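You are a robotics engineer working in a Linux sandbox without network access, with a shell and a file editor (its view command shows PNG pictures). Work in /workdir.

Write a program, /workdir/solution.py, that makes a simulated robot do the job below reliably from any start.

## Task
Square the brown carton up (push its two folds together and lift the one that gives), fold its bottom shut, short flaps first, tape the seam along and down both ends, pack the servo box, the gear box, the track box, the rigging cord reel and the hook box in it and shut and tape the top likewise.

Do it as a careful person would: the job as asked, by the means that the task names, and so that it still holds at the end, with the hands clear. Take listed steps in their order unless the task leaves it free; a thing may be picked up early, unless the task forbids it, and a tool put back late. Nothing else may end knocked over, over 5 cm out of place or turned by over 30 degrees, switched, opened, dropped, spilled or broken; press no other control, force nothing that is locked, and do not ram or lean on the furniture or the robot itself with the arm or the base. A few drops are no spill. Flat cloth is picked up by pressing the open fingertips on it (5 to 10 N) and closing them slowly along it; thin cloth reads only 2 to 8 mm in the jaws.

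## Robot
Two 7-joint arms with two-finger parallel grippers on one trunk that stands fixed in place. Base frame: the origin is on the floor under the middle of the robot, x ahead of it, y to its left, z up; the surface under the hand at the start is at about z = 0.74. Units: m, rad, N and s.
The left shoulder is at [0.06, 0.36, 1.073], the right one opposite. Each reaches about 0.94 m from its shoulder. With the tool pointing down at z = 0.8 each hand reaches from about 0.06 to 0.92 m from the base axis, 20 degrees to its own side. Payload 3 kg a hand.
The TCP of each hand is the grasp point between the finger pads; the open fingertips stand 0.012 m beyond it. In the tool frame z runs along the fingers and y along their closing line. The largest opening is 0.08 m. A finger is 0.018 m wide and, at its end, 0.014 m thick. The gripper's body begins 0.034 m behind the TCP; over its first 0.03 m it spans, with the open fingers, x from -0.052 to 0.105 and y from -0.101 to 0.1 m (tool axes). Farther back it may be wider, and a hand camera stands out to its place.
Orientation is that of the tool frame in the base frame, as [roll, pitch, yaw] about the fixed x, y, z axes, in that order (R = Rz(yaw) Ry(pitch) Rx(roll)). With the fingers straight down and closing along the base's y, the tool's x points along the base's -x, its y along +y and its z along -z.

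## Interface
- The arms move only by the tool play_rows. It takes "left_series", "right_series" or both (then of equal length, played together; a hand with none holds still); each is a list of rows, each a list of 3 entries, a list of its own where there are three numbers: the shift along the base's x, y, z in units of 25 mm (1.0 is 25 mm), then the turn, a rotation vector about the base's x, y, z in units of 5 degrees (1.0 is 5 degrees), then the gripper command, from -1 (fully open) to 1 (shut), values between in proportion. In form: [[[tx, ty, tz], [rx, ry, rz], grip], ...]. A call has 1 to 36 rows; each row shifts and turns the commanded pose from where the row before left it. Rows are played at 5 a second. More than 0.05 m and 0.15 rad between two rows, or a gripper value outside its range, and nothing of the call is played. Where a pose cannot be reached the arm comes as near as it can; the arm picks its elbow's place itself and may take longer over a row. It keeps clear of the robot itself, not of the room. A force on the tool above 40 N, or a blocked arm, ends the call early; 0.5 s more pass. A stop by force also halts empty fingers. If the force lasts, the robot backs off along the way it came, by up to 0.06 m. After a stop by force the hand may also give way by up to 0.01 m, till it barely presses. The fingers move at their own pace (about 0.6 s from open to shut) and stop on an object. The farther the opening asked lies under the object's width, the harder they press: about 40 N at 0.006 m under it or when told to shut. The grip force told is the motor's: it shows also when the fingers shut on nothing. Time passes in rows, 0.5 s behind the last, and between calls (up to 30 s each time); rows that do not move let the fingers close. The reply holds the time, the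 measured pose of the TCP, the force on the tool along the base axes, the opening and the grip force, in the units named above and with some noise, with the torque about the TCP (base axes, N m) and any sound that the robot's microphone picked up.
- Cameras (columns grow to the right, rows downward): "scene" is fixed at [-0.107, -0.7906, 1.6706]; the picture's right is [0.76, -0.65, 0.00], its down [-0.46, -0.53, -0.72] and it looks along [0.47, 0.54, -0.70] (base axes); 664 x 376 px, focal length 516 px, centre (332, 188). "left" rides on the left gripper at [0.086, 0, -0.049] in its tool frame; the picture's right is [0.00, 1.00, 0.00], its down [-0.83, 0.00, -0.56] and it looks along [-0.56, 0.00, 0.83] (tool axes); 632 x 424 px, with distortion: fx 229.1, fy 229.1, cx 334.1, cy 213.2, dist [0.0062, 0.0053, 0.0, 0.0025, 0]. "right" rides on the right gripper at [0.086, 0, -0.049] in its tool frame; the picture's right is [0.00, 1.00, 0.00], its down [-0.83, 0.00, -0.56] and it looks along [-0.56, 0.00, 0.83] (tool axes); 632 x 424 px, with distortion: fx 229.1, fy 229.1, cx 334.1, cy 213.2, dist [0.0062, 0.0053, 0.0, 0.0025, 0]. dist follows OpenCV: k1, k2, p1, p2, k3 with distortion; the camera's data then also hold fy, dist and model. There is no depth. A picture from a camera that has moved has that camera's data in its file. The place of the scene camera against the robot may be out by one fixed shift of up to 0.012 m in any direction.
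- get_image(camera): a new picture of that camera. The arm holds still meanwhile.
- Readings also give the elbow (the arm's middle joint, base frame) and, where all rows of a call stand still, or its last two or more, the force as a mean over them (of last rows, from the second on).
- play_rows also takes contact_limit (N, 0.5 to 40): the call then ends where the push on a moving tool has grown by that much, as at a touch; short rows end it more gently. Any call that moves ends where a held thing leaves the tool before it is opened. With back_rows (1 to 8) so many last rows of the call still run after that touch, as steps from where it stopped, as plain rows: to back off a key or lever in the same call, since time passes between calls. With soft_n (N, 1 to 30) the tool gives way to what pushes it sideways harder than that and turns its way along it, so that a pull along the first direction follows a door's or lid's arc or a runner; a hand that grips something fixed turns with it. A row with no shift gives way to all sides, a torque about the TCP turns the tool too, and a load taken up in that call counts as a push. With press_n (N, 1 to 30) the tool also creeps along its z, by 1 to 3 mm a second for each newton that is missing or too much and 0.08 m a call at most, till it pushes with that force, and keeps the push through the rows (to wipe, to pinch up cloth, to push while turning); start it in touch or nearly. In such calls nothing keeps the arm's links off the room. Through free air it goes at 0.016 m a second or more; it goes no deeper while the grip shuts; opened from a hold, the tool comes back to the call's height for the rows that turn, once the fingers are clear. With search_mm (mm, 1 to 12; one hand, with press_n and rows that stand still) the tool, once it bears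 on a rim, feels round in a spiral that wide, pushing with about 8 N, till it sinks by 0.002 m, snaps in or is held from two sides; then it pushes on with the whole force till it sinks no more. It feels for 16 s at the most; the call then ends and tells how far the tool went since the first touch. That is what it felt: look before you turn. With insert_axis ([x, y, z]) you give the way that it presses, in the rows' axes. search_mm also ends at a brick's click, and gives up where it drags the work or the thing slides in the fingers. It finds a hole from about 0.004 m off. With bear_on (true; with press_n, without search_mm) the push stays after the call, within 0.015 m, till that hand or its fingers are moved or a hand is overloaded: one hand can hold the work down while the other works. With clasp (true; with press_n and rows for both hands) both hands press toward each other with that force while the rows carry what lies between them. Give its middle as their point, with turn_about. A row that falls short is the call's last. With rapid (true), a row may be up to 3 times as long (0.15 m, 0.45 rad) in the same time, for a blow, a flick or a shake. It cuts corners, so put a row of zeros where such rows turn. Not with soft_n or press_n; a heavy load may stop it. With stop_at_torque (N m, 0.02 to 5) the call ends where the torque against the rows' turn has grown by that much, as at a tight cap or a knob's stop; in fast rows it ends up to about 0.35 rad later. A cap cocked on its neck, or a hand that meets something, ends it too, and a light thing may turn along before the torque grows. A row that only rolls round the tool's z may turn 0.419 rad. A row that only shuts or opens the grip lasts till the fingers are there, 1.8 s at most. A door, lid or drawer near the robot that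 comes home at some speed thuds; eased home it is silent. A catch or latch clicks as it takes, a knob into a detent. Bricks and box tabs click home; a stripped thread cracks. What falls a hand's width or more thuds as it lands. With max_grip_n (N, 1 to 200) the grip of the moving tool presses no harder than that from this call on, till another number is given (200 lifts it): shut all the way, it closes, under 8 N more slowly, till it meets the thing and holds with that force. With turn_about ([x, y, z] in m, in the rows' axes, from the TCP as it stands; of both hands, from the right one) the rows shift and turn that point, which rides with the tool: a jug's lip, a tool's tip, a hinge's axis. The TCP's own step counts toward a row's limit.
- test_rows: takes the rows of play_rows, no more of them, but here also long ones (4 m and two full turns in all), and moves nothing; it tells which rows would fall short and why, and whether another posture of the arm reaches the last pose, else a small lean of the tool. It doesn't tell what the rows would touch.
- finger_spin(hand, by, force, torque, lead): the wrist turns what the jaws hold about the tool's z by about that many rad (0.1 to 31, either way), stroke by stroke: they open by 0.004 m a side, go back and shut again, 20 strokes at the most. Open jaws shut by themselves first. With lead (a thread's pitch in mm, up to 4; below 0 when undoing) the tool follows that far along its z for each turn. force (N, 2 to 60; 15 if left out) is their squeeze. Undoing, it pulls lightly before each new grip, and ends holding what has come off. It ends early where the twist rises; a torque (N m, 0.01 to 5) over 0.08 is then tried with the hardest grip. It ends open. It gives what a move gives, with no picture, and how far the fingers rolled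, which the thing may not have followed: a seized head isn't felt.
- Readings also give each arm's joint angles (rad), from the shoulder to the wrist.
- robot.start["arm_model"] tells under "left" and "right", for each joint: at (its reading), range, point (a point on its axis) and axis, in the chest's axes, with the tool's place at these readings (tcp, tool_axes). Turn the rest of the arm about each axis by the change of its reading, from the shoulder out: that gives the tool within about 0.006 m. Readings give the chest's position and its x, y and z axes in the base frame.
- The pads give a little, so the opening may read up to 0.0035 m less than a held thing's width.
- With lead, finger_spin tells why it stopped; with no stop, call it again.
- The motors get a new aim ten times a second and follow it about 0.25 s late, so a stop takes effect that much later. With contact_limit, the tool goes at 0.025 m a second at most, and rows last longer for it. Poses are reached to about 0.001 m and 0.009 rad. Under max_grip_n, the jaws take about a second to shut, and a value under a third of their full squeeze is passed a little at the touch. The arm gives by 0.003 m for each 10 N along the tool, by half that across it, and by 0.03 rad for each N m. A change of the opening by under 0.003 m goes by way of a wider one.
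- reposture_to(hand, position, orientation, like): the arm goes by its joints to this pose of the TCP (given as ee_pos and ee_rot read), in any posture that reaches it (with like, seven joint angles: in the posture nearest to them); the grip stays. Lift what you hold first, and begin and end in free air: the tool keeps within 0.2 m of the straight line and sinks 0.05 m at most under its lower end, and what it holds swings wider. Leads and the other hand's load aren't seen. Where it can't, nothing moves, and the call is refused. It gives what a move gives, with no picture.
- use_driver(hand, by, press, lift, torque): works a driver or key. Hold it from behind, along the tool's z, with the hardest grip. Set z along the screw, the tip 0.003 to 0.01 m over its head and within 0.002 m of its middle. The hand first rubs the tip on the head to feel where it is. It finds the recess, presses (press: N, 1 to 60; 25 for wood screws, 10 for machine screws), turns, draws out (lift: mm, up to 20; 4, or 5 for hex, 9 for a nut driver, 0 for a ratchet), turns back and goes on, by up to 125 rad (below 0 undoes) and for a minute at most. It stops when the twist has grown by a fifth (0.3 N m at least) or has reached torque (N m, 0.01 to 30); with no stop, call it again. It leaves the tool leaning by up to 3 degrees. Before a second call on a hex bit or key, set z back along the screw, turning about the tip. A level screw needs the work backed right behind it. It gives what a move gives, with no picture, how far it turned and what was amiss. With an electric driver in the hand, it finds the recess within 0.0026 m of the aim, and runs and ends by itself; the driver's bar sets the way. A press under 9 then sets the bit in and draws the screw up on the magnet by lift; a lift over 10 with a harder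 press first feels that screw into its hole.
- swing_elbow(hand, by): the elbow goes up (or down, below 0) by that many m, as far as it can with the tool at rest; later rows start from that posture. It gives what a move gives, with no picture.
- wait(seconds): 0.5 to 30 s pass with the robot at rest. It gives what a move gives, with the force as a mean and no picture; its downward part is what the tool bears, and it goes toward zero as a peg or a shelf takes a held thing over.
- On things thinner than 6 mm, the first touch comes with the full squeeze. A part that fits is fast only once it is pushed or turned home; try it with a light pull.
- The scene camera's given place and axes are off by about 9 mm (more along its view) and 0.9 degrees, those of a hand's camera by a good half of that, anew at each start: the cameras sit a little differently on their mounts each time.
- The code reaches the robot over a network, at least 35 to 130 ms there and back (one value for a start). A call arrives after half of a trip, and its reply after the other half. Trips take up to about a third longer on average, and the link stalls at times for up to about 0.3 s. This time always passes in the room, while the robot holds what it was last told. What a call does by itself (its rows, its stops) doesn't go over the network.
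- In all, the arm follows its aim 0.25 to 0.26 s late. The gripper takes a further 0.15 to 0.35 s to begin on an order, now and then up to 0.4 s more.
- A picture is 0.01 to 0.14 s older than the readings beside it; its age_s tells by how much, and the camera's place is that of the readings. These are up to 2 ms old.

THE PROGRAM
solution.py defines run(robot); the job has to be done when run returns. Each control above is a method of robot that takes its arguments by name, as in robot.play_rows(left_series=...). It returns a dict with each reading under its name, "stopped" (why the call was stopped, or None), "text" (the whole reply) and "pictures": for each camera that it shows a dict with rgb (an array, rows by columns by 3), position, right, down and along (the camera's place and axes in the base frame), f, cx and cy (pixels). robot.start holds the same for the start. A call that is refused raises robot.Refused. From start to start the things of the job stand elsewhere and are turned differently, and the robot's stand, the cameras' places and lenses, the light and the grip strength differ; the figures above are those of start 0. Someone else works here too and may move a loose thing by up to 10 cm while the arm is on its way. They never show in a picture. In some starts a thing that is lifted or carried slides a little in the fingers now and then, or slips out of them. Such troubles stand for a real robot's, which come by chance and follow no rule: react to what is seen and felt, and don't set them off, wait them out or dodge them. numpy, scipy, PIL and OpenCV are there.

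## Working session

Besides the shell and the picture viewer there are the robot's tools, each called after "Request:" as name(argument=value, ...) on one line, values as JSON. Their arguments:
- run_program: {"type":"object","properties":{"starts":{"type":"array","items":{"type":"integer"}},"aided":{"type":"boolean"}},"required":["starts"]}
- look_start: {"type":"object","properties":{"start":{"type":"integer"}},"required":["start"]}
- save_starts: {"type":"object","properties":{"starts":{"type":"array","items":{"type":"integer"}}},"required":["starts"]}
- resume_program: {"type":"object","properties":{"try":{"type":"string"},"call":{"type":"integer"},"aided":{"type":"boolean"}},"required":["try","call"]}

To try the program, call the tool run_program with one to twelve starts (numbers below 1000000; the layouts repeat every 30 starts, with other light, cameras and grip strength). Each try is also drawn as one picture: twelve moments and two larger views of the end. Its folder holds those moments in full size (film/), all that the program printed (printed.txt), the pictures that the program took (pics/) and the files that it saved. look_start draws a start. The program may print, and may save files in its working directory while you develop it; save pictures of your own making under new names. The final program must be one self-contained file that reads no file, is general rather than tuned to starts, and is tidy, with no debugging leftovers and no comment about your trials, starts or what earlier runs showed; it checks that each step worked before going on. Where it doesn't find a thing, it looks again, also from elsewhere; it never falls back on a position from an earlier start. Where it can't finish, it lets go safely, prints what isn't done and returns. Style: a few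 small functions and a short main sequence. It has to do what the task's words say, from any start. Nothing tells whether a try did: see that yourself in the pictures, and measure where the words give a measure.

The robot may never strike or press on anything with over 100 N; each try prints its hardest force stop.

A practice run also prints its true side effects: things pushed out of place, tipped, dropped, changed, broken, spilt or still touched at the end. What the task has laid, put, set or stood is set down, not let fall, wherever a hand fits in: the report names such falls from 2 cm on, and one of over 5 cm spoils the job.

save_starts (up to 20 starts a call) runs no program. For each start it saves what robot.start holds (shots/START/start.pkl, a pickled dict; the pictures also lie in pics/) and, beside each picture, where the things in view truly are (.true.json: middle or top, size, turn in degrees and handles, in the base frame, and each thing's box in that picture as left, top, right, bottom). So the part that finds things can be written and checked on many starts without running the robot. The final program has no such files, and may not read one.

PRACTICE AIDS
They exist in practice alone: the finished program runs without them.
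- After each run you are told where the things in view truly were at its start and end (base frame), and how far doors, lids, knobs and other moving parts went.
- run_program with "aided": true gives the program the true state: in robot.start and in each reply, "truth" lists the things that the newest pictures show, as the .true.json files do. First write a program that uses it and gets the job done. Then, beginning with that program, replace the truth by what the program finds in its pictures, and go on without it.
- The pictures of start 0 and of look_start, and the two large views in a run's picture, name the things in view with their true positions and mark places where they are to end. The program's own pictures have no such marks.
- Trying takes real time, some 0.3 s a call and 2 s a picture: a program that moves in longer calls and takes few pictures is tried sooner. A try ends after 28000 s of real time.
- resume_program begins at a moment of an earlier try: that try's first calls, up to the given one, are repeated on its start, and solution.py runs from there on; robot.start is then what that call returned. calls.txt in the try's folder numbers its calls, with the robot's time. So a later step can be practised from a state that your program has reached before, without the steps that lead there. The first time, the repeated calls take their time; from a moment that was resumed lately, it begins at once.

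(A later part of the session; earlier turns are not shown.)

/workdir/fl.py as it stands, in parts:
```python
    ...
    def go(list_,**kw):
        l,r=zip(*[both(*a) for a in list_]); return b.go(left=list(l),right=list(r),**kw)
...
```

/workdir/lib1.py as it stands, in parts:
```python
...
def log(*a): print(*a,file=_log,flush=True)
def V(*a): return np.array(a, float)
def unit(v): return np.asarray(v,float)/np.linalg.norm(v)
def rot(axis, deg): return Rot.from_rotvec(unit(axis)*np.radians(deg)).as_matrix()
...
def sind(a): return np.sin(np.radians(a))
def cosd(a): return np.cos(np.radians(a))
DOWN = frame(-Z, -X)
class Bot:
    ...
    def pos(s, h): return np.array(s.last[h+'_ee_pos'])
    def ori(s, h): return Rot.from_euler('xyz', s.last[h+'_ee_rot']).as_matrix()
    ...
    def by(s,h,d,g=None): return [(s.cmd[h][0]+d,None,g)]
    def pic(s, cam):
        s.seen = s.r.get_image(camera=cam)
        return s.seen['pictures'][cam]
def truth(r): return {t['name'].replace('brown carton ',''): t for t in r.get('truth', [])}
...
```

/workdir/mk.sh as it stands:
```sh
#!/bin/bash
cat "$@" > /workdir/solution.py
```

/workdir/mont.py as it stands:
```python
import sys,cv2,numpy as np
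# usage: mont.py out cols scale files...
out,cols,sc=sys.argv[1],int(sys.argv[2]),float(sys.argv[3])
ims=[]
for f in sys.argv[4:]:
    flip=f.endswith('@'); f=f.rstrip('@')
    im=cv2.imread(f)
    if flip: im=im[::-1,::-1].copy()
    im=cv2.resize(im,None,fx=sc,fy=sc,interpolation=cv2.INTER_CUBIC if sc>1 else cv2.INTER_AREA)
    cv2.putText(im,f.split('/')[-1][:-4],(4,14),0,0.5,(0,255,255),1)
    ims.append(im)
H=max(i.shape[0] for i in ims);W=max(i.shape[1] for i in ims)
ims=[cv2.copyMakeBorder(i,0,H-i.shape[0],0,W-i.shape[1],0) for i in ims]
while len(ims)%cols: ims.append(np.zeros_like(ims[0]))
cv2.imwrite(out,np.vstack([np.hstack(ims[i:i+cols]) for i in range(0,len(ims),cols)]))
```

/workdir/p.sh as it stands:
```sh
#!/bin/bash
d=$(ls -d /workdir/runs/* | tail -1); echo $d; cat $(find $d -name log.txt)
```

```bash
cd /workdir && ./p.sh
```

```text
/workdir/runs/022_start3
[ 0.4925 -0.2475  0.856 ] [-0.025   0.9997  0.    ] [-0. -0. -1.] 89.4
TXT ['left hand out of reach, approached as far as the arm can: row 3 (row 3: the arm would meet the other arm; short by 0.02 m and 0.017 rad)']
OFF left [-0.0112  0.0163  0.0911] 0.007 [0.508, 0.456, 0.88, 1.819, -1.333, 1.243, -1.169]
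OFF right [0.0103 0.0001 0.0809] 0.008 [0.126, 0.714, 0.054, 1.114, 0.094, 2.176, 0.176]
[0.508, 0.456, 0.88, 1.819, -1.333, 1.243, -1.169] [0.126, 0.714, 0.054, 1.114, 0.094, 2.176, 0.176]
[9] t=164.2 [0.419, -0.249, 0.856] -89.0 90 bB=7 bT=1 bW=91 fB=9 fT=1 lB=81 lW=89 rB=81 rW=89 | FL [-2.8, 0.3, 2.8] FR [3.0, 0.0, 0.4]
[18] t=166.0 [0.419, -0.249, 0.856] -89.0 90 bB=15 bT=1 bW=91 fB=16 fT=1 lB=81 lW=89 rB=81 rW=89 | FL [-5.0, -0.6, 4.1] FR [5.2, -0.2, 2.0]
[27] t=168.0 [0.419, -0.25, 0.856] -89.0 90 bB=22 bT=1 bW=90 fB=22 fT=0 lB=82 lW=90 rB=82 rW=90 | FL [-8.9, -2.9, 8.3] FR [8.6, 0.0, 5.7]
[36] t=169.8 [0.419, -0.25, 0.856] -89.0 90 bB=28 bT=1 bW=90 fB=28 fT=1 lB=83 lW=90 rB=83 rW=90 | FL [-13.5, 4.3, 13.1] FR [13.2, 0.9, 8.3]
[45] t=171.6 [0.42, -0.25, 0.856] -89.0 90 bB=40 bT=1 bW=90 fB=42 fT=0 lB=86 lW=90 rB=86 rW=90 | FL [-2.4, -0.1, 10.0] FR [1.8, -1.5, 9.0]
[54] t=173.3 [0.42, -0.25, 0.856] -89.0 90 bB=48 bT=1 bW=90 fB=49 fT=0 lB=87 lW=90 rB=87 rW=90 | FL [-0.5, -0.8, 9.8] FR [0.8, -1.1, 10.0]
[63] t=175.1 [0.419, -0.25, 0.856] -89.0 90 bB=57 bT=1 bW=90 fB=59 fT=0 lB=88 lW=90 rB=88 rW=90 | FL [0.7, -0.7, 10.0] FR [-0.6, 0.2, 10.1]
[72] t=176.9 [0.419, -0.25, 0.856] -89.0 90 bB=64 bT=1 bW=90 fB=67 fT=0 lB=88 lW=90 rB=88 rW=90 | FL [2.1, 0.0, 9.1] FR [-1.0, 1.5, 9.6]
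[81] t=178.6 [0.419, -0.25, 0.856] -89.0 90 bB=74 bT=1 bW=90 fB=76 fT=0 lB=89 lW=90 rB=89 rW=90 | FL [2.8, -0.1, 9.3] FR [-3.4, 0.5, 9.7]
[90] t=180.4 [0.42, -0.25, 0.856] -89.0 90 bB=84 bT=1 bW=90 fB=85 fT=0 lB=89 lW=90 rB=89 rW=90 | FL [3.5, 1.0, 7.9] FR [-4.3, -0.6, 8.4]
[held] t=211.0 [0.42, -0.25, 0.856] -89.0 90 bB=85 bT=2 bW=90 fB=86 fT=-0 lB=89 lW=90 rB=89 rW=90 | FL [0.7, 0.4, 6.8] FR [-2.0, 0.6, 6.9]
[off] t=215.0 [0.421, -0.249, 0.856] -89.0 90 bB=50 bT=1 bW=90 fB=50 fT=0 lB=87 lW=90 rB=87 rW=90 | FL [-0.1, -0.4, 0.8] FR [-0.2, 0.1, 0.0]
```

```bash
cd /workdir && cat > e3.py <<'E'
def gun(b,tag,cam=None):
    if cam: b.pic(cam)
    T=truth(b.seen if cam else b.last); g=T.get('red tape gun',{})
    log('[%s] t=%.1f'%(tag,b.last['time']),{k:v for k,v in g.items() if k not in('name','box')},'F',b.last['right_force'],'T',b.last['right_wrist_torque'],b.last['right_opening'],b.last['right_finger_force'])
    for n in T:
        if 'tape' in n and 'gun' not in n: log('   ',T[n])
    return g
def run(robot):
    b = Bot(robot)
    b.go(right=[(V(.42,-.46,1.0),DOWN)])
    g=gun(b,'start','right'); c=V(*g['centre']); R=rot(Z,g['yaw'])
    p=c+R@V(-.05,-.015,-.002)
    b.go(right=[(p+Z*.08,R@DOWN,-.2),(p,)],v=.02)
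    b.go(right=[(None,None,1)],still=5); gun(b,'grip','right')
    b.go(right=b.by('right',Z*.05),v=.01,still=4); gun(b,'lift','scene')
    b.go(right=b.by('right',Z*.2),v=.02,still=4); gun(b,'lift2','right')
    b.last=robot.wait(seconds=10); gun(b,'10s','right')
E
./mk.sh lib1.py sq.py fl.py e3.py
```

```text
(no output)
```

Request:
run_program(starts=[3], aided=true)

```text
start 3: the program ran to its end; ended at 24 s after 11 calls; force stops 0; side effects: parcel gun is still touched; picture: runs/023_start3/film.png
truly, at the start (base frame, m): brown carton middle [0.478, -0.088, 0.742], turned -89.0 degrees; servo box middle [0.428, 0.194, 0.759], turned -87.0 degrees; brown carton inside top [0.438, -0.088, 0.813], turned -89.0 degrees; gear box middle [0.427, 0.094, 0.758], turned -96.0 degrees; track box middle [0.338, 0.187, 0.76], turned -94.0 degrees; rigging cord reel middle [0.337, 0.085, 0.76], turned 89.0 degrees; hook box middle [0.514, 0.128, 0.761], turned -85.0 degrees; brown carton back wall middle [0.479, -0.228, 0.751], turned to 178.0 degrees (shut 90.0, open 0.0); yellow duster middle [0.585, 0.359, 0.756]; brown carton back top flap middle [0.56, -0.227, 0.751], turned to 0.0 degrees (shut 90.0, open 0.0); blue bench towel middle [0.445, 0.39, 0.756]; brown carton right wall middle [0.479, -0.258, 0.744], turned to 2.0 degrees (shut 90.0, open 0.0); brown carton right top flap middle [0.557, -0.257, 0.744], turned to -0.0 degrees (shut 90.0, open 0.0); goods board middle [0.422, 0.144, 0.743], turned -91.0 degrees; brown carton back bottom flap middle [0.398, -0.228, 0.751], turned to 0.0 degrees (shut 90.0, open 0.0); brown carton right bottom flap middle [0.402, -0.258, 0.744], turned to -0.0 degrees (shut 90.0, open 0.0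)
truly, at the end (base frame, m): brown carton middle [0.478, -0.088, 0.742], turned -89.0 degrees; servo box middle [0.428, 0.194, 0.759], turned -87.0 degrees; brown carton inside top [0.438, -0.088, 0.813], turned -89.0 degrees; gear box middle [0.427, 0.094, 0.758], turned -96.0 degrees; track box middle [0.338, 0.187, 0.76], turned -94.0 degrees; rigging cord reel middle [0.337, 0.085, 0.76], turned 89.0 degrees; hook box middle [0.514, 0.128, 0.761], turned -85.0 degrees; red tape gun middle [0.486, -0.47, 1.022], turned -1.0 degrees; tape gun board middle [0.483, -0.473, 0.743], turned -91.0 degrees; yellow duster middle [0.585, 0.359, 0.756]; blue bench towel middle [0.445, 0.39, 0.756]; goods board middle [0.422, 0.144, 0.743], turned -91.0 degrees; brown carton right bottom flap middle [0.402, -0.258, 0.744], turned to -0.0 degrees (shut 90.0, open 0.0); brown carton right wall middle [0.479, -0.258, 0.744], turned to 2.0 degrees (shut 90.0, open 0.0); brown carton back bottom flap middle [0.398, -0.228, 0.751], turned to 0.0 degrees (shut 90.0, open 0.0); brown carton back wall middle [0.479, -0.228, 0.751], turned to 178.0 degrees (shut 90.0, open 0.0)
truly, parts that move: brown carton back wall turns from 90 (shut) to 0 (open) degrees: 178 at the start, 178 to 178 on the way, 178 at the end; brown carton back top flap turns from 90 (shut) to 0 (open) degrees: 0 at the start, 0 to 0 on the way, 0 at the end; brown carton right wall turns from 90 (shut) to 0 (open) degrees: 2 at the start, 2 to 2 on the way, 2 at the end; brown carton right top flap turns from 90 (shut) to 0 (open) degrees: -0 at the start, -0 to -0 on the way, -0 at the end; brown carton back bottom flap turns from 90 (shut) to 0 (open) degrees: 0 at the start, 0 to 0 on the way, 0 at the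 end; brown carton right bottom flap turns from 90 (shut) to 0 (open) degrees: -0 at the start, -0 to -0 on the way, -0 at the end
```

```bash
cd /workdir && ./p.sh;  python3 mont.py v/a.png 2 1 $(ls runs/023_start3/pics/*.png | tail -4)
```

```text
/workdir/runs/023_start3
[start] t=2.0 {'centre': [0.485, -0.473, 0.775], 'size': [0.307, 0.125, 0.058], 'yaw': -1.0, 'tilt': 0, 'foot_top_z': [0.746, 0.804], 'handles': [[0.391, -0.488, 0.775]]} F [-0.1, 0.6, 0.2] T [-0.04, 0.0, -0.02] 0.0797 0.3
[grip] t=7.2 {'centre': [0.485, -0.472, 0.775], 'size': [0.307, 0.125, 0.058], 'yaw': -2.0, 'tilt': 0, 'foot_top_z': [0.746, 0.804], 'handles': [[0.391, -0.486, 0.775]]} F [0.8, 0.2, 0.7] T [-0.04, -0.02, -0.1] 0.0219 42.6
[lift] t=9.7 {'centre': [0.485, -0.471, 0.823], 'size': [0.307, 0.125, 0.058], 'yaw': -1.0, 'tilt': 0, 'foot_top_z': [0.793, 0.853], 'handles': [[0.391, -0.487, 0.824]]} F [0.0, 1.2, -3.3] T [-0.09, 0.32, -0.01] 0.0218 43.5
[lift2] t=13.1 {'centre': [0.486, -0.47, 1.022], 'size': [0.307, 0.125, 0.058], 'yaw': -1.0, 'tilt': 0, 'foot_top_z': [0.992, 1.053], 'handles': [[0.392, -0.486, 1.023]]} F [-0.4, 0.3, -4.3] T [-0.07, 0.35, 0.03] 0.0218 43.1
[10s] t=23.7 {'centre': [0.486, -0.47, 1.022], 'size': [0.307, 0.125, 0.058], 'yaw': -1.0, 'tilt': 0, 'foot_top_z': [0.992, 1.053], 'handles': [[0.392, -0.486, 1.023]]} F [0.3, 0.1, -3.4] T [-0.1, 0.32, -0.02] 0.0218 43.2
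```

View /workdir/v/a.png

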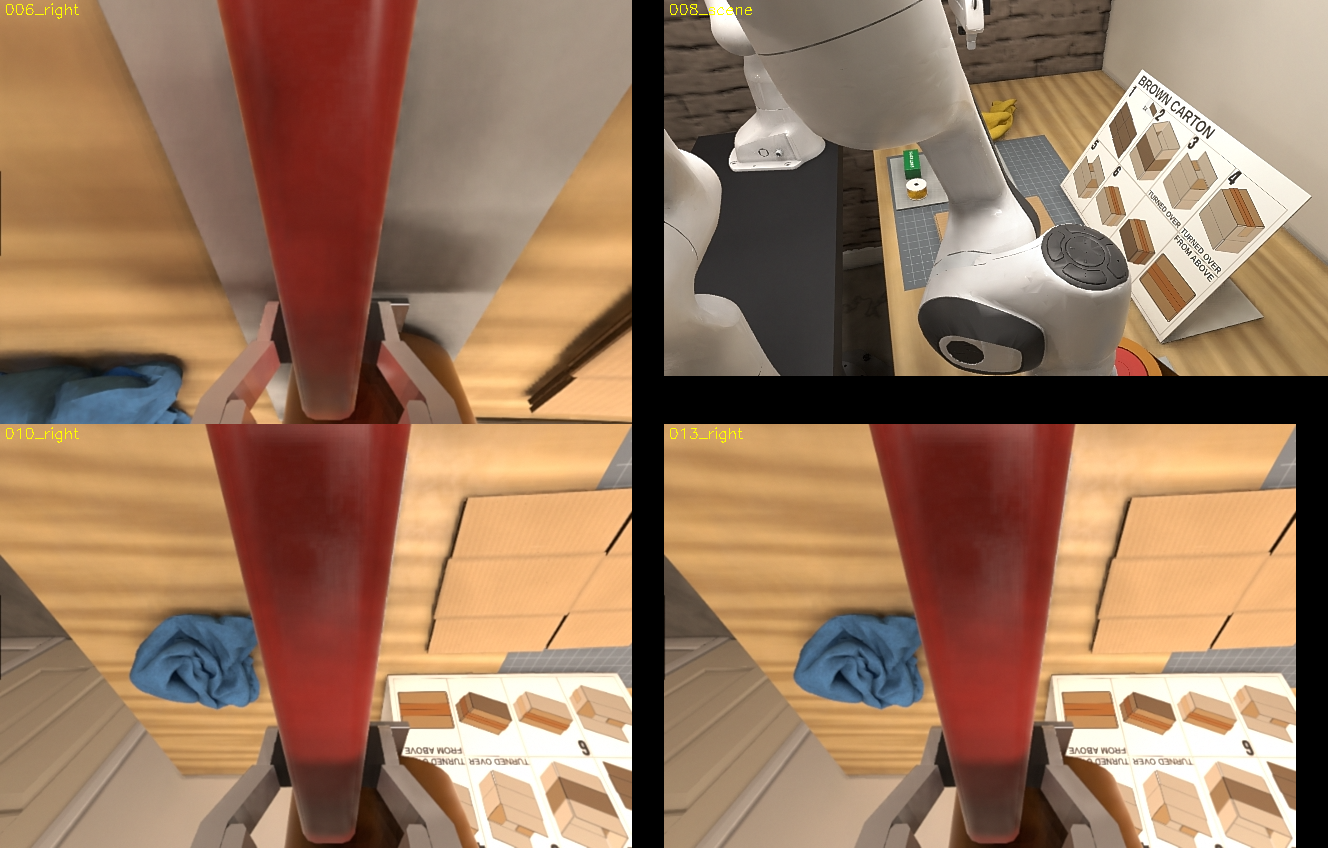

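```bash
cd /workdir && cat > gn.py <<'E'
def gun(b,tag,cam=None):
    if cam: b.pic(cam)
    T=truth(b.seen if cam else b.last); g=T.get('red tape gun',{})
    log('[%s] t=%.1f'%(tag,b.last['time']),g.get('centre'),'F',b.last['right_force'],'T',b.last['right_wrist_torque'],b.last['right_opening'],'roller',(b.pos('right')+b.ori('right')@ROLLER).round(4))
    for n in T:
        if 'tape' in n and 'gun' not in n: log('   ',T[n])
    return g
ROLLER=V(-.190,-.036,-.002)
def gunpose(p,t,lean):
    gx=-Z*cosd(lean)-t*sind(lean); gy=-t*cosd(lean)+Z*sind(lean)
    R=np.column_stack([-gx,gy,-np.cross(gx,gy)])
    return (p-R@ROLLER,R)
def look_from(c,target,up):
    """tool pose that puts the hand camera at c, looking at target; up = picture's up"""
    a=unit(target-c); d=unit(-up+a*np.dot(up,a)); r=np.cross(d,a)
    R=np.column_stack([r,d,a])@np.column_stack([V(0,1,0),unit(V(-.83,0,-.56)),unit(V(-.56,0,.83))]).T
    return (c-R@V(.086,0,-.049),R)
def take_gun(b):
    b.go(right=[(V(.42,-.46,1.0),DOWN)])
    b.pic('right'); g=truth(b.seen)['red tape gun']; c=V(*g['centre']); R=rot(Z,g['yaw'])
    p=c+R@V(-.05,-.016,-.002)
    b.go(right=[(p+Z*.08,R@DOWN,-.2),(p,)],v=.02)
    b.go(right=[(None,None,1)],still=5)
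    b.go(right=b.by('right',Z*.03),v=.01); b.go(right=b.by('right',Z*.25),v=.03)
    return p,R@DOWN
E
cat > e3.py <<'E'
def run(robot):
    b = Bot(robot); take_gun(b); t=-X
    P=lambda x,z,lean=20:gunpose(V(x,-.25,.74+z),t,lean)
    b.go(right=[P(.57,.15,70),P(.57,.15),P(.57,.035)],left=[look_from(V(.5,-.05,.85),V(.5,-.25,.78),Z)],w=.1); gun(b,'above','left'); log(b.last['right_joint angles'])
    for z in (.028,.024,.022,.020):
        b.go(right=[P(.57,z)],v=.003,still=3); gun(b,z)
    gun(b,'down','left')
    for x in (.56,.54,.52,.48,.44):
        b.go(right=[P(x,.020)],v=.005); gun(b,x,'left' if x in(.54,.44) else None)
    b.go(right=[P(.42,.05)],v=.005); gun(b,'up','left')
    for lean in (0,-20,-40,-55):
        b.go(right=[P(.42,.06,lean)],v=.01,w=.05,still=2); gun(b,lean,'left' if lean<-30 else None)
    b.go(right=[P(.38,.06,-55)],v=.005,still=2); gun(b,'pull','left')
E
./mk.sh lib1.py sq.py fl.py gn.py e3.py
```

```text
(no output)
```

Request:
run_program(starts=[3], aided=true)

```text
start 3: the program ran to its end; ended at 52 s after 31 calls; force stops 1, the hardest at 40 N; side effects: parcel gun is still touched; hook pack is still touched; picture: runs/024_start3/film.png
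truly, at the start (base frame, m): brown carton middle [0.478, -0.088, 0.742], turned -89.0 degrees; servo box middle [0.428, 0.194, 0.759], turned -87.0 degrees; brown carton inside top [0.438, -0.088, 0.813], turned -89.0 degrees; gear box middle [0.427, 0.094, 0.758], turned -96.0 degrees; track box middle [0.338, 0.187, 0.76], turned -94.0 degrees; rigging cord reel middle [0.337, 0.085, 0.76], turned 89.0 degrees; hook box middle [0.514, 0.128, 0.761], turned -85.0 degrees; brown carton back wall middle [0.479, -0.228, 0.751], turned to 178.0 degrees (shut 90.0, open 0.0); yellow duster middle [0.585, 0.359, 0.756]; brown carton back top flap middle [0.56, -0.227, 0.751], turned to 0.0 degrees (shut 90.0, open 0.0); blue bench towel middle [0.445, 0.39, 0.756]; brown carton right wall middle [0.479, -0.258, 0.744], turned to 2.0 degrees (shut 90.0, open 0.0); brown carton right top flap middle [0.557, -0.257, 0.744], turned to -0.0 degrees (shut 90.0, open 0.0); goods board middle [0.422, 0.144, 0.743], turned -91.0 degrees; brown carton back bottom flap middle [0.398, -0.228, 0.751], turned to 0.0 degrees (shut 90.0, open 0.0); brown carton right bottom flap middle [0.402, -0.258, 0.744], turned to -0.0 degrees (shut 90.0, open 0.0)
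truly, at the end (base frame, m): servo box middle [0.428, 0.194, 0.759], turned -87.0 degrees; brown carton inside top [0.438, -0.088, 0.813], turned -89.0 degrees; gear box middle [0.427, 0.094, 0.758], turned -96.0 degrees; track box middle [0.338, 0.187, 0.76], turned -94.0 degrees; rigging cord reel middle [0.337, 0.085, 0.76], turned 89.0 degrees; brown carton left wall middle [0.477, -0.058, 0.748], turned to 2.0 degrees (shut 90.0, open 0.0); red tape gun middle [0.522, -0.251, 0.837], turned 180.0 degrees; brown carton left top flap middle [0.555, -0.057, 0.748], turned to 0.0 degrees (shut 90.0, open 0.0); brown carton front top flap middle [0.559, -0.087, 0.742], turned to -0.0 degrees (shut 90.0, open 0.0); brown carton left bottom flap middle [0.4, -0.058, 0.748], turned to 0.0 degrees (shut 90.0, open 0.0); brown carton back top flap middle [0.56, -0.227, 0.75], turned to 0.4 degrees (shut 90.0, open 0.0); brown carton front bottom flap middle [0.396, -0.088, 0.742], turned to -0.0 degrees (shut 90.0, open 0.0); brown carton back wall middle [0.479, -0.228, 0.751], turned to 178.0 degrees (shut 90.0, open 0.0); brown carton right wall middle [0.479, -0.258, 0.744], turned to 2.0 degrees (shut 90.0, open 0.0); brown carton back bottom flap middle [0.398, -0.228, 0.751], turned to 0.0 degrees (shut 90.0, open 0.0); brown carton right bottom flap middle [0.402, -0.258, 0.744], turned to 0.0 degrees (shut 90.0, open 0.0)
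truly, parts that move: brown carton back wall turns from 90 (shut) to 0 (open) degrees: 178 at the start, 178 to 178 on the way, 178 at the end; brown carton back top flap turns from 90 (shut) to 0 (open) degrees: 0 at the start, 0 to 0.5 on the way, 0.4 at the end; brown carton right wall turns from 90 (shut) to 0 (open) degrees: 2 at the start, 2 to 2 on the way, 2 at the end; brown carton right top flap turns from 90 (shut) to 0 (open) degrees: -0 at the start, -0 to -0 on the way, 0 at the end; brown carton back bottom flap turns from 90 (shut) to 0 (open) degrees: 0 at the start, 0 to 0 on the way, 0 at the end; brown carton right bottom flap turns from 90 (shut) to 0 (open) degrees: -0 at the start, -0 to -0 on the way, 0 at the end; brown carton left wall turns from 90 (shut) to 0 (open) degrees: 2 at the start, 2 to 2 on the way, 2 at the end; brown carton left top flap turns from 90 (shut) to 0 (open) degrees: 0 at the start, 0 to 0 on the way, 0 at the end
```

```bash
cd /workdir && ./p.sh;  python3 mont.py v/a.png 3 .8 $(ls runs/024_start3/pics/*_left.png | tail -8)
```

```text
/workdir/runs/024_start3
STOP stopped in row 21 (left hand): the force on the tool passed its limit at 40 N (the readings are from after the stop); the commanded pose is now the me
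[above] t=15.6 [0.505, -0.251, 1.005] F [-0.1, -0.4, -3.7] T [0.0, 0.31, 0.04] 0.0218 roller [ 0.5791 -0.2508  0.8765]
[0.23, 0.04, -0.501, 2.562, 1.351, 1.726, -0.363]
[0.028] t=24.6 [0.572, -0.251, 0.917] F [0.9, 0.5, -3.6] T [-0.01, 0.2, 0.02] 0.0218 roller [ 0.5693 -0.2508  0.7686]
[0.024] t=26.2 [0.572, -0.251, 0.913] F [-0.3, 0.1, -4.5] T [0.0, 0.2, 0.03] 0.0218 roller [ 0.5695 -0.2506  0.7646]
[0.022] t=27.5 [0.572, -0.251, 0.912] F [-0.2, 0.1, -0.3] T [0.04, 0.09, 0.01] 0.0218 roller [ 0.5698 -0.2504  0.7637]
[0.02] t=28.9 [0.573, -0.251, 0.912] F [-0.4, -0.5, 4.3] T [0.04, 0.0, 0.03] 0.0218 roller [ 0.5718 -0.2505  0.7636]
[down] t=28.9 [0.573, -0.251, 0.912] F [-0.4, -0.5, 4.3] T [0.04, 0.0, 0.03] 0.0218 roller [ 0.5718 -0.2505  0.7636]
[0.56] t=30.0 [0.563, -0.251, 0.912] F [0.7, 0.2, 4.5] T [0.16, -0.37, 0.02] 0.0218 roller [ 0.5625 -0.2505  0.7635]
[0.54] t=31.4 [0.543, -0.251, 0.912] F [0.3, 0.6, 5.0] T [0.1, -0.35, -0.01] 0.0218 roller [ 0.5434 -0.2503  0.7637]
[0.52] t=32.8 [0.522, -0.25, 0.912] F [0.6, -0.4, 4.6] T [0.07, -0.44, -0.06] 0.0218 roller [ 0.523  -0.2496  0.7641]
[0.48] t=35.0 [0.482, -0.25, 0.912] F [0.5, -0.1, 3.2] T [0.09, -0.2, 0.0] 0.0218 roller [ 0.4817 -0.2502  0.7642]
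[0.44] t=37.1 [0.443, -0.25, 0.912] F [0.4, 0.1, 4.5] T [0.08, -0.25, -0.03] 0.0218 roller [ 0.4421 -0.2497  0.7641]
[up] t=39.4 [0.421, -0.252, 0.94] F [0.8, 0.3, -3.8] T [0.01, 0.18, -0.01] 0.0218 roller [ 0.4188 -0.2517  0.7915]
[0] t=41.8 [0.471, -0.251, 0.939] F [0.1, 0.5, -4.2] T [0.01, 0.05, 0.0] 0.0218 roller [ 0.4185 -0.2513  0.8009]
[-20] t=44.2 [0.516, -0.251, 0.913] F [0.6, -0.6, -3.4] T [-0.04, -0.02, 0.01] 0.0218 roller [ 0.4191 -0.2504  0.8001]
[-40] t=46.5 [0.548, -0.25, 0.873] F [-0.3, 0.4, -3.4] T [-0.02, -0.14, -0.02] 0.0218 roller [ 0.4181 -0.25    0.8011]
[-55] t=48.8 [0.562, -0.251, 0.836] F [0.3, -0.2, -4.0] T [0.02, -0.22, 0.02] 0.0218 roller [ 0.4186 -0.2518  0.8002]
[pull] t=51.4 [0.522, -0.251, 0.837] F [-0.1, -0.5, -3.7] T [0.03, -0.22, 0.02] 0.0218 roller [ 0.378  -0.2517  0.8016]
```

View /workdir/v/a.png

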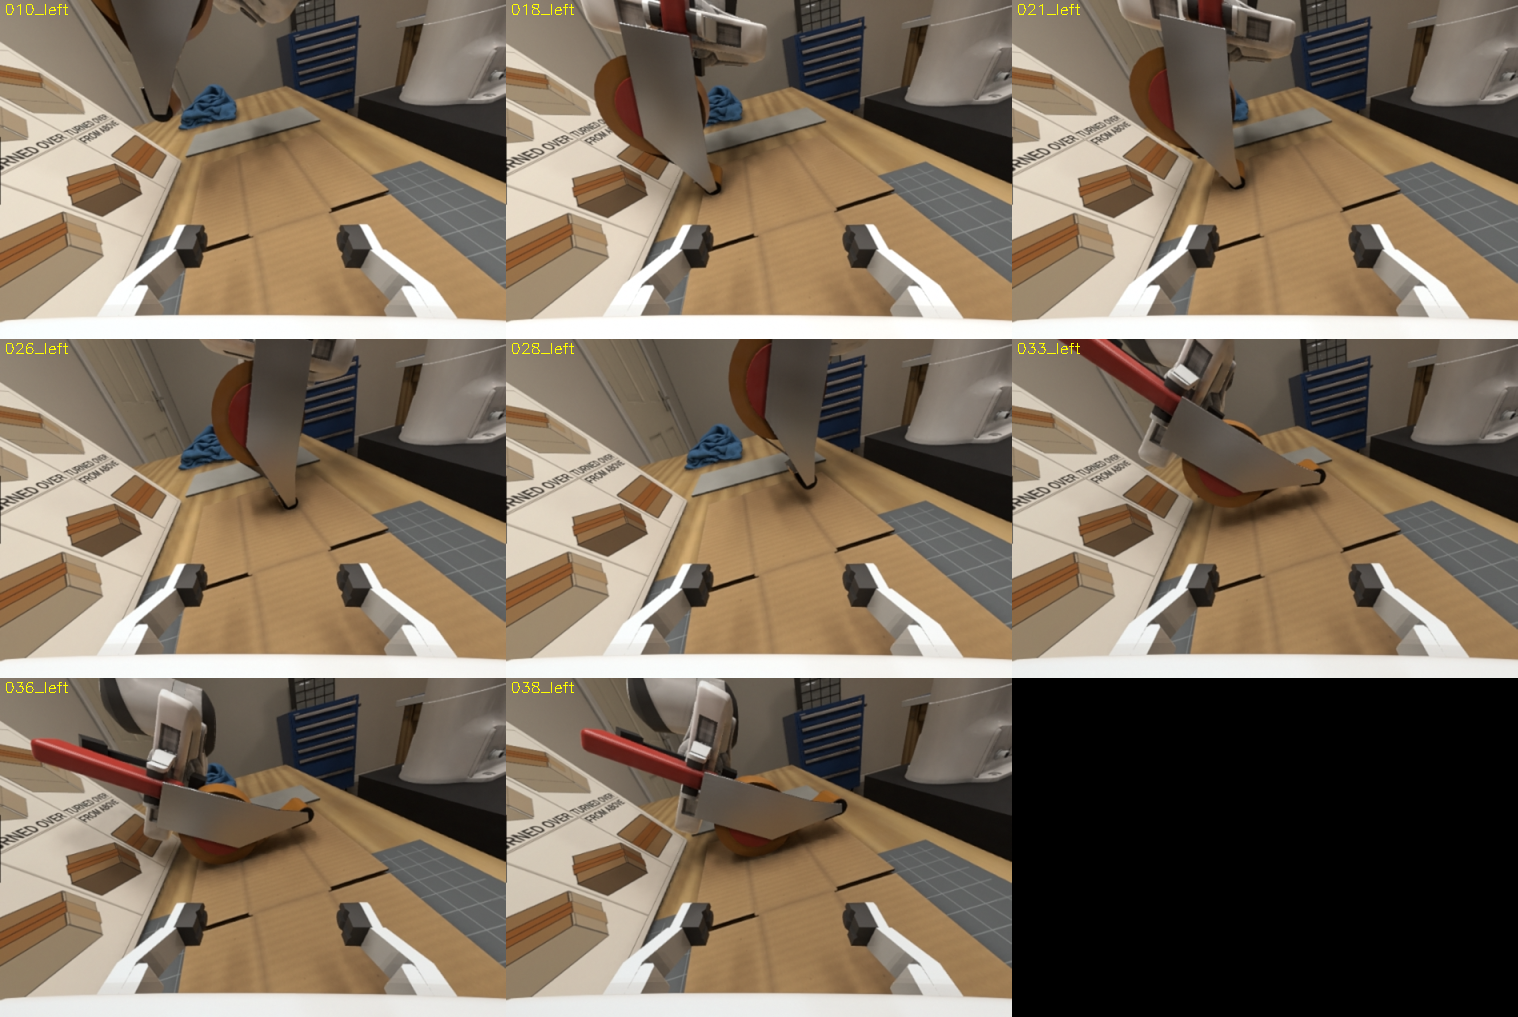

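```bash
cd /workdir && cat > e3.py <<'E'
def run(robot):
    b = Bot(robot); take_gun(b); t=-X
    p=V(.5,-.1,.93)
    b.go(left=[look_from(p+V(0,.25,.12),p,Z)])
    b.go(right=[gunpose(p,t,70),gunpose(p,t,20)],w=.1)
    for d in (V(0,.10,0.01),V(.05,.09,.0),V(-.05,.09,.0)):
        l=look_from(p+d+Z*.02,p+Z*.025,-Z*0+Z)
        b.go(left=[look_from(p+d*1.25+Z*.02,p+Z*.045,Z)]); b.pic('left')
    b.go(left=b.by('left',Y*.12))
    for yaw in (50,-40):
        q,R=gunpose(p,rot(Z,yaw)@t,10)
        b.go(right=[(q,R)]); b.go(left=[look_from(p+V(0,.15,0),p+Z*.03,Z)]); b.pic('left'); b.go(left=b.by('left',Y*.12))
E
./mk.sh lib1.py sq.py fl.py gn.py e3.py; python3 - <<'E'
import cv2,numpy as np
o=[]
for f,(x,y) in (('026',(360,170)),('028',(370,150)),('033',(370,170)),('038',(390,160))):
    im=cv2.imread(f'/workdir/runs/024_start3/pics/{f}_left.png')[y-60:y+60,x-80:x+70]
    o.append(cv2.resize(im,None,fx=4,fy=4,interpolation=cv2.INTER_CUBIC))
cv2.imwrite('/workdir/v/b.png',np.vstack([np.hstack(o[:2]),np.hstack(o[2:])]))
E
```

```text
(no output)
```

View /workdir/v/b.png

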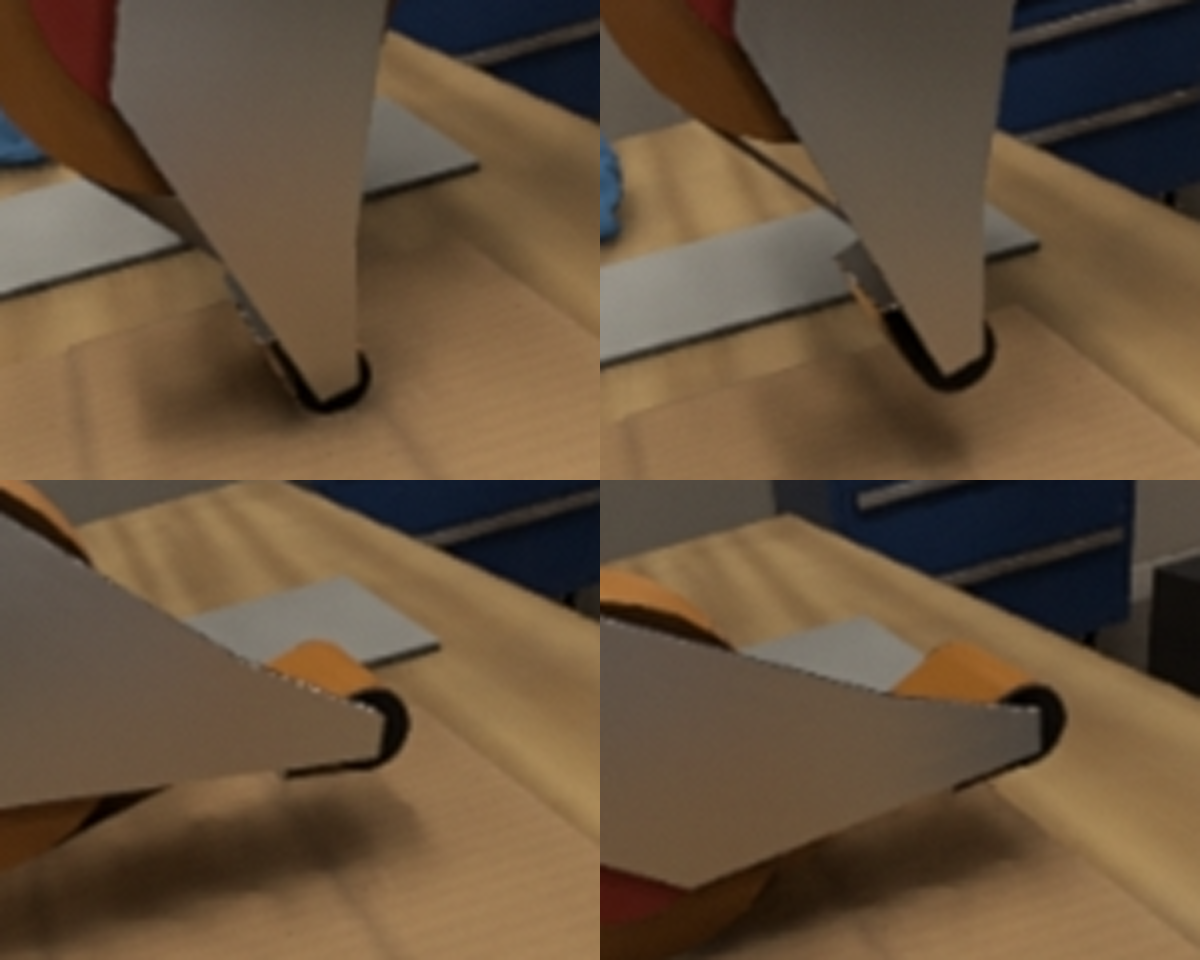

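```bash
cd /workdir && cat > e3.py <<'E'
def run(robot):
    b = Bot(robot); take_gun(b); t=-X
    b.go(left=[look_from(V(.48,.0,.93),V(.48,-.22,.76),Z)])
    b.go(right=[gunpose(V(.52,-.25,.9),t,70)],w=.1)
    for y,lean,z0 in ((-.29,0,.016),(-.23,45,.014),(-.17,65,.008),(-.26,-20,.017)):
        P=lambda x,z:gunpose(V(x,y,.74+z),t,lean)
        b.go(right=[P(.515,.08),P(.515,.032)],w=.1)
        b.go(right=[P(.515,z0)],v=.003,still=8); gun(b,lean)
        for x in (.50,.48,.44):
            b.go(right=[P(x,z0)],v=.005); gun(b,x)
        b.go(right=[P(.42,.05)],v=.005); gun(b,'up','left')
E
./mk.sh lib1.py sq.py fl.py gn.py e3.py
```

```text
(no output)
```

Request:
run_program(starts=[3], aided=true)

```text
start 3: the program ran to its end; ended at 72 s after 36 calls; force stops 0; side effects: parcel gun is still touched; picture: runs/025_start3/film.png
truly, at the start (base frame, m): brown carton middle [0.478, -0.088, 0.742], turned -89.0 degrees; servo box middle [0.428, 0.194, 0.759], turned -87.0 degrees; brown carton inside top [0.438, -0.088, 0.813], turned -89.0 degrees; gear box middle [0.427, 0.094, 0.758], turned -96.0 degrees; track box middle [0.338, 0.187, 0.76], turned -94.0 degrees; rigging cord reel middle [0.337, 0.085, 0.76], turned 89.0 degrees; hook box middle [0.514, 0.128, 0.761], turned -85.0 degrees; brown carton back wall middle [0.479, -0.228, 0.751], turned to 178.0 degrees (shut 90.0, open 0.0); yellow duster middle [0.585, 0.359, 0.756]; brown carton back top flap middle [0.56, -0.227, 0.751], turned to 0.0 degrees (shut 90.0, open 0.0); blue bench towel middle [0.445, 0.39, 0.756]; brown carton right wall middle [0.479, -0.258, 0.744], turned to 2.0 degrees (shut 90.0, open 0.0); brown carton right top flap middle [0.557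, -0.257, 0.744], turned to -0.0 degrees (shut 90.0, open 0.0); goods board middle [0.422, 0.144, 0.743], turned -91.0 degrees; brown carton back bottom flap middle [0.398, -0.228, 0.751], turned to 0.0 degrees (shut 90.0, open 0.0); brown carton right bottom flap middle [0.402, -0.258, 0.744], turned to -0.0 degrees (shut 90.0, open 0.0)
truly, at the end (base frame, m): brown carton inside top [0.438, -0.088, 0.813], turned -89.0 degrees; gear box middle [0.427, 0.094, 0.758], turned -96.0 degrees; track box middle [0.338, 0.187, 0.76], turned -94.0 degrees; rigging cord reel middle [0.337, 0.085, 0.76], turned 89.0 degrees; red tape gun middle [0.517, -0.259, 0.903], turned 177.0 degrees; brown carton left wall middle [0.477, -0.057, 0.748], turned to 2.0 degrees (shut 90.0, open 0.0); brown carton left top flap middle [0.555, -0.057, 0.748], turned to 0.0 degrees (shut 90.0, open 0.0); brown carton left bottom flap middle [0.4, -0.058, 0.748], turned to 0.0 degrees (shut 90.0, open 0.0); brown carton front top flap middle [0.559, -0.087, 0.742], turned to 0.1 degrees (shut 90.0, open 0.0); brown carton front bottom flap middle [0.396, -0.088, 0.742], turned to 0.1 degrees (shut 90.0, open 0.0); brown carton back wall middle [0.479, -0.227, 0.751], turned to 178.0 degrees (shut 90.0, open 0.0); brown carton back top flap middle [0.56, -0.227, 0.75], turned to 0.3 degrees (shut 90.0, open 0.0); brown carton right wall middle [0.479, -0.258, 0.744], turned to 2.0 degrees (shut 90.0, open 0.0); goods board middle [0.422, 0.144, 0.743], turned -91.0 degrees; brown carton back bottom flap middle [0.398, -0.228, 0.751], turned to 0.0 degrees (shut 90.0, open 0.0); brown carton right bottom flap middle [0.402, -0.258, 0.744], turned to 0.1 degrees (shut 90.0, open 0.0)
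truly, parts that move: brown carton back wall turns from 90 (shut) to 0 (open) degrees: 178 at the start, 178 to 178 on the way, 178 at the end; brown carton back top flap turns from 90 (shut) to 0 (open) degrees: 0 at the start, 0 to 0.3 on the way, 0.3 at the end; brown carton right wall turns from 90 (shut) to 0 (open) degrees: 2 at the start, 2 to 2 on the way, 2 at the end; brown carton right top flap turns from 90 (shut) to 0 (open) degrees: -0 at the start, -0 to 0.1 on the way, 0.1 at the end; brown carton back bottom flap turns from 90 (shut) to 0 (open) degrees: 0 at the start, 0 to 0 on the way, 0 at the end; brown carton right bottom flap turns from 90 (shut) to 0 (open) degrees: -0 at the start, -0 to 0.1 on the way, 0.1 at the end; brown carton left wall turns from 90 (shut) to 0 (open) degrees: 2 at the start, 2 to 2 on the way, 2 at the end; brown carton left top flap turns from 90 (shut) to 0 (open) degrees: 0 at the start, 0 to 0 on the way, 0 at the end
```

```bash
cd /workdir && ./p.sh;  python3 mont.py v/a.png 2 1 $(ls runs/025_start3/pics/*_left.png | tail -4)
```

```text
/workdir/runs/025_start3
[0] t=25.0 [0.569, -0.29, 0.902] F [1.8, -1.8, 20.4] T [-0.1, 0.48, 0.03] 0.0218 roller [ 0.5152 -0.2909  0.7638]
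[0.5] t=26.2 [0.555, -0.29, 0.902] F [2.0, -1.2, 21.0] T [0.11, 0.44, 0.02] 0.0218 roller [ 0.5024 -0.289   0.7639]
[0.48] t=27.5 [0.534, -0.29, 0.902] F [1.8, -0.8, 20.7] T [0.14, 0.44, 0.0] 0.0218 roller [ 0.4808 -0.2888  0.7638]
[0.44] t=29.7 [0.494, -0.289, 0.902] F [1.9, -1.6, 20.1] T [0.11, 0.43, 0.01] 0.0218 roller [ 0.4408 -0.2884  0.7639]
[up] t=31.9 [0.473, -0.29, 0.928] F [-0.3, 0.1, -4.0] T [-0.02, 0.11, 0.02] 0.0218 roller [ 0.4203 -0.291   0.7897]
[45] t=37.9 [0.457, -0.229, 0.895] F [-0.8, -0.1, 6.2] T [0.1, -0.94, -0.06] 0.0218 roller [ 0.5227 -0.229   0.7624]
[0.5] t=39.1 [0.442, -0.229, 0.895] F [1.3, -0.2, 5.1] T [0.05, -0.98, -0.06] 0.0218 roller [ 0.5083 -0.2295  0.7623]
[0.48] t=40.4 [0.422, -0.229, 0.895] F [1.8, -0.6, 5.3] T [0.1, -0.93, -0.08] 0.0218 roller [ 0.4878 -0.229   0.7623]
[0.44] t=42.6 [0.382, -0.231, 0.895] F [0.6, 0.5, 5.9] T [0.11, -1.01, -0.03] 0.0218 roller [ 0.4483 -0.2302  0.7617]
[up] t=45.0 [0.36, -0.231, 0.926] F [-0.2, -0.4, -4.3] T [0.01, 0.31, 0.0] 0.0218 roller [ 0.4203 -0.2311  0.7903]
[65] t=50.6 [0.412, -0.169, 0.862] F [-0.8, 0.3, 5.1] T [0.0, -1.23, 0.04] 0.0225 roller [ 0.5203 -0.1705  0.7598]
[0.5] t=51.8 [0.398, -0.17, 0.862] F [-0.3, 0.5, 5.0] T [-0.06, -1.12, -0.11] 0.0225 roller [ 0.5061 -0.1707  0.7595]
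[0.48] t=53.1 [0.378, -0.169, 0.861] F [0.9, 0.1, 4.9] T [-0.03, -1.24, -0.05] 0.0226 roller [ 0.4868 -0.1708  0.7587]
[0.44] t=55.3 [0.338, -0.171, 0.861] F [1.1, 1.0, 2.2] T [-0.03, -1.17, -0.08] 0.0222 roller [ 0.4455 -0.172   0.7582]
[up] t=57.9 [0.318, -0.17, 0.897] F [0.5, 0.0, -3.8] T [-0.01, 0.31, -0.03] 0.0218 roller [ 0.4202 -0.171   0.79  ]
[-20] t=65.5 [0.611, -0.258, 0.873] F [1.6, -0.8, 8.4] T [0.09, 1.09, 0.06] 0.0218 roller [ 0.5105 -0.2588  0.7654]
[0.5] t=66.6 [0.597, -0.258, 0.873] F [0.5, -0.7, 6.8] T [0.1, 1.02, 0.01] 0.022 roller [ 0.4966 -0.2589  0.7653]
[0.48] t=68.0 [0.576, -0.258, 0.874] F [1.1, 0.2, 6.9] T [0.15, 0.99, -0.01] 0.022 roller [ 0.4759 -0.2583  0.7652]
[0.44] t=70.2 [0.536, -0.259, 0.874] F [0.1, 1.1, 6.1] T [0.12, 0.85, -0.04] 0.022 roller [ 0.4366 -0.26    0.7646]
[up] t=72.4 [0.517, -0.259, 0.903] F [-0.4, -0.4, -3.2] T [-0.02, -0.01, 0.02] 0.0217 roller [ 0.4202 -0.2606  0.7914]
```

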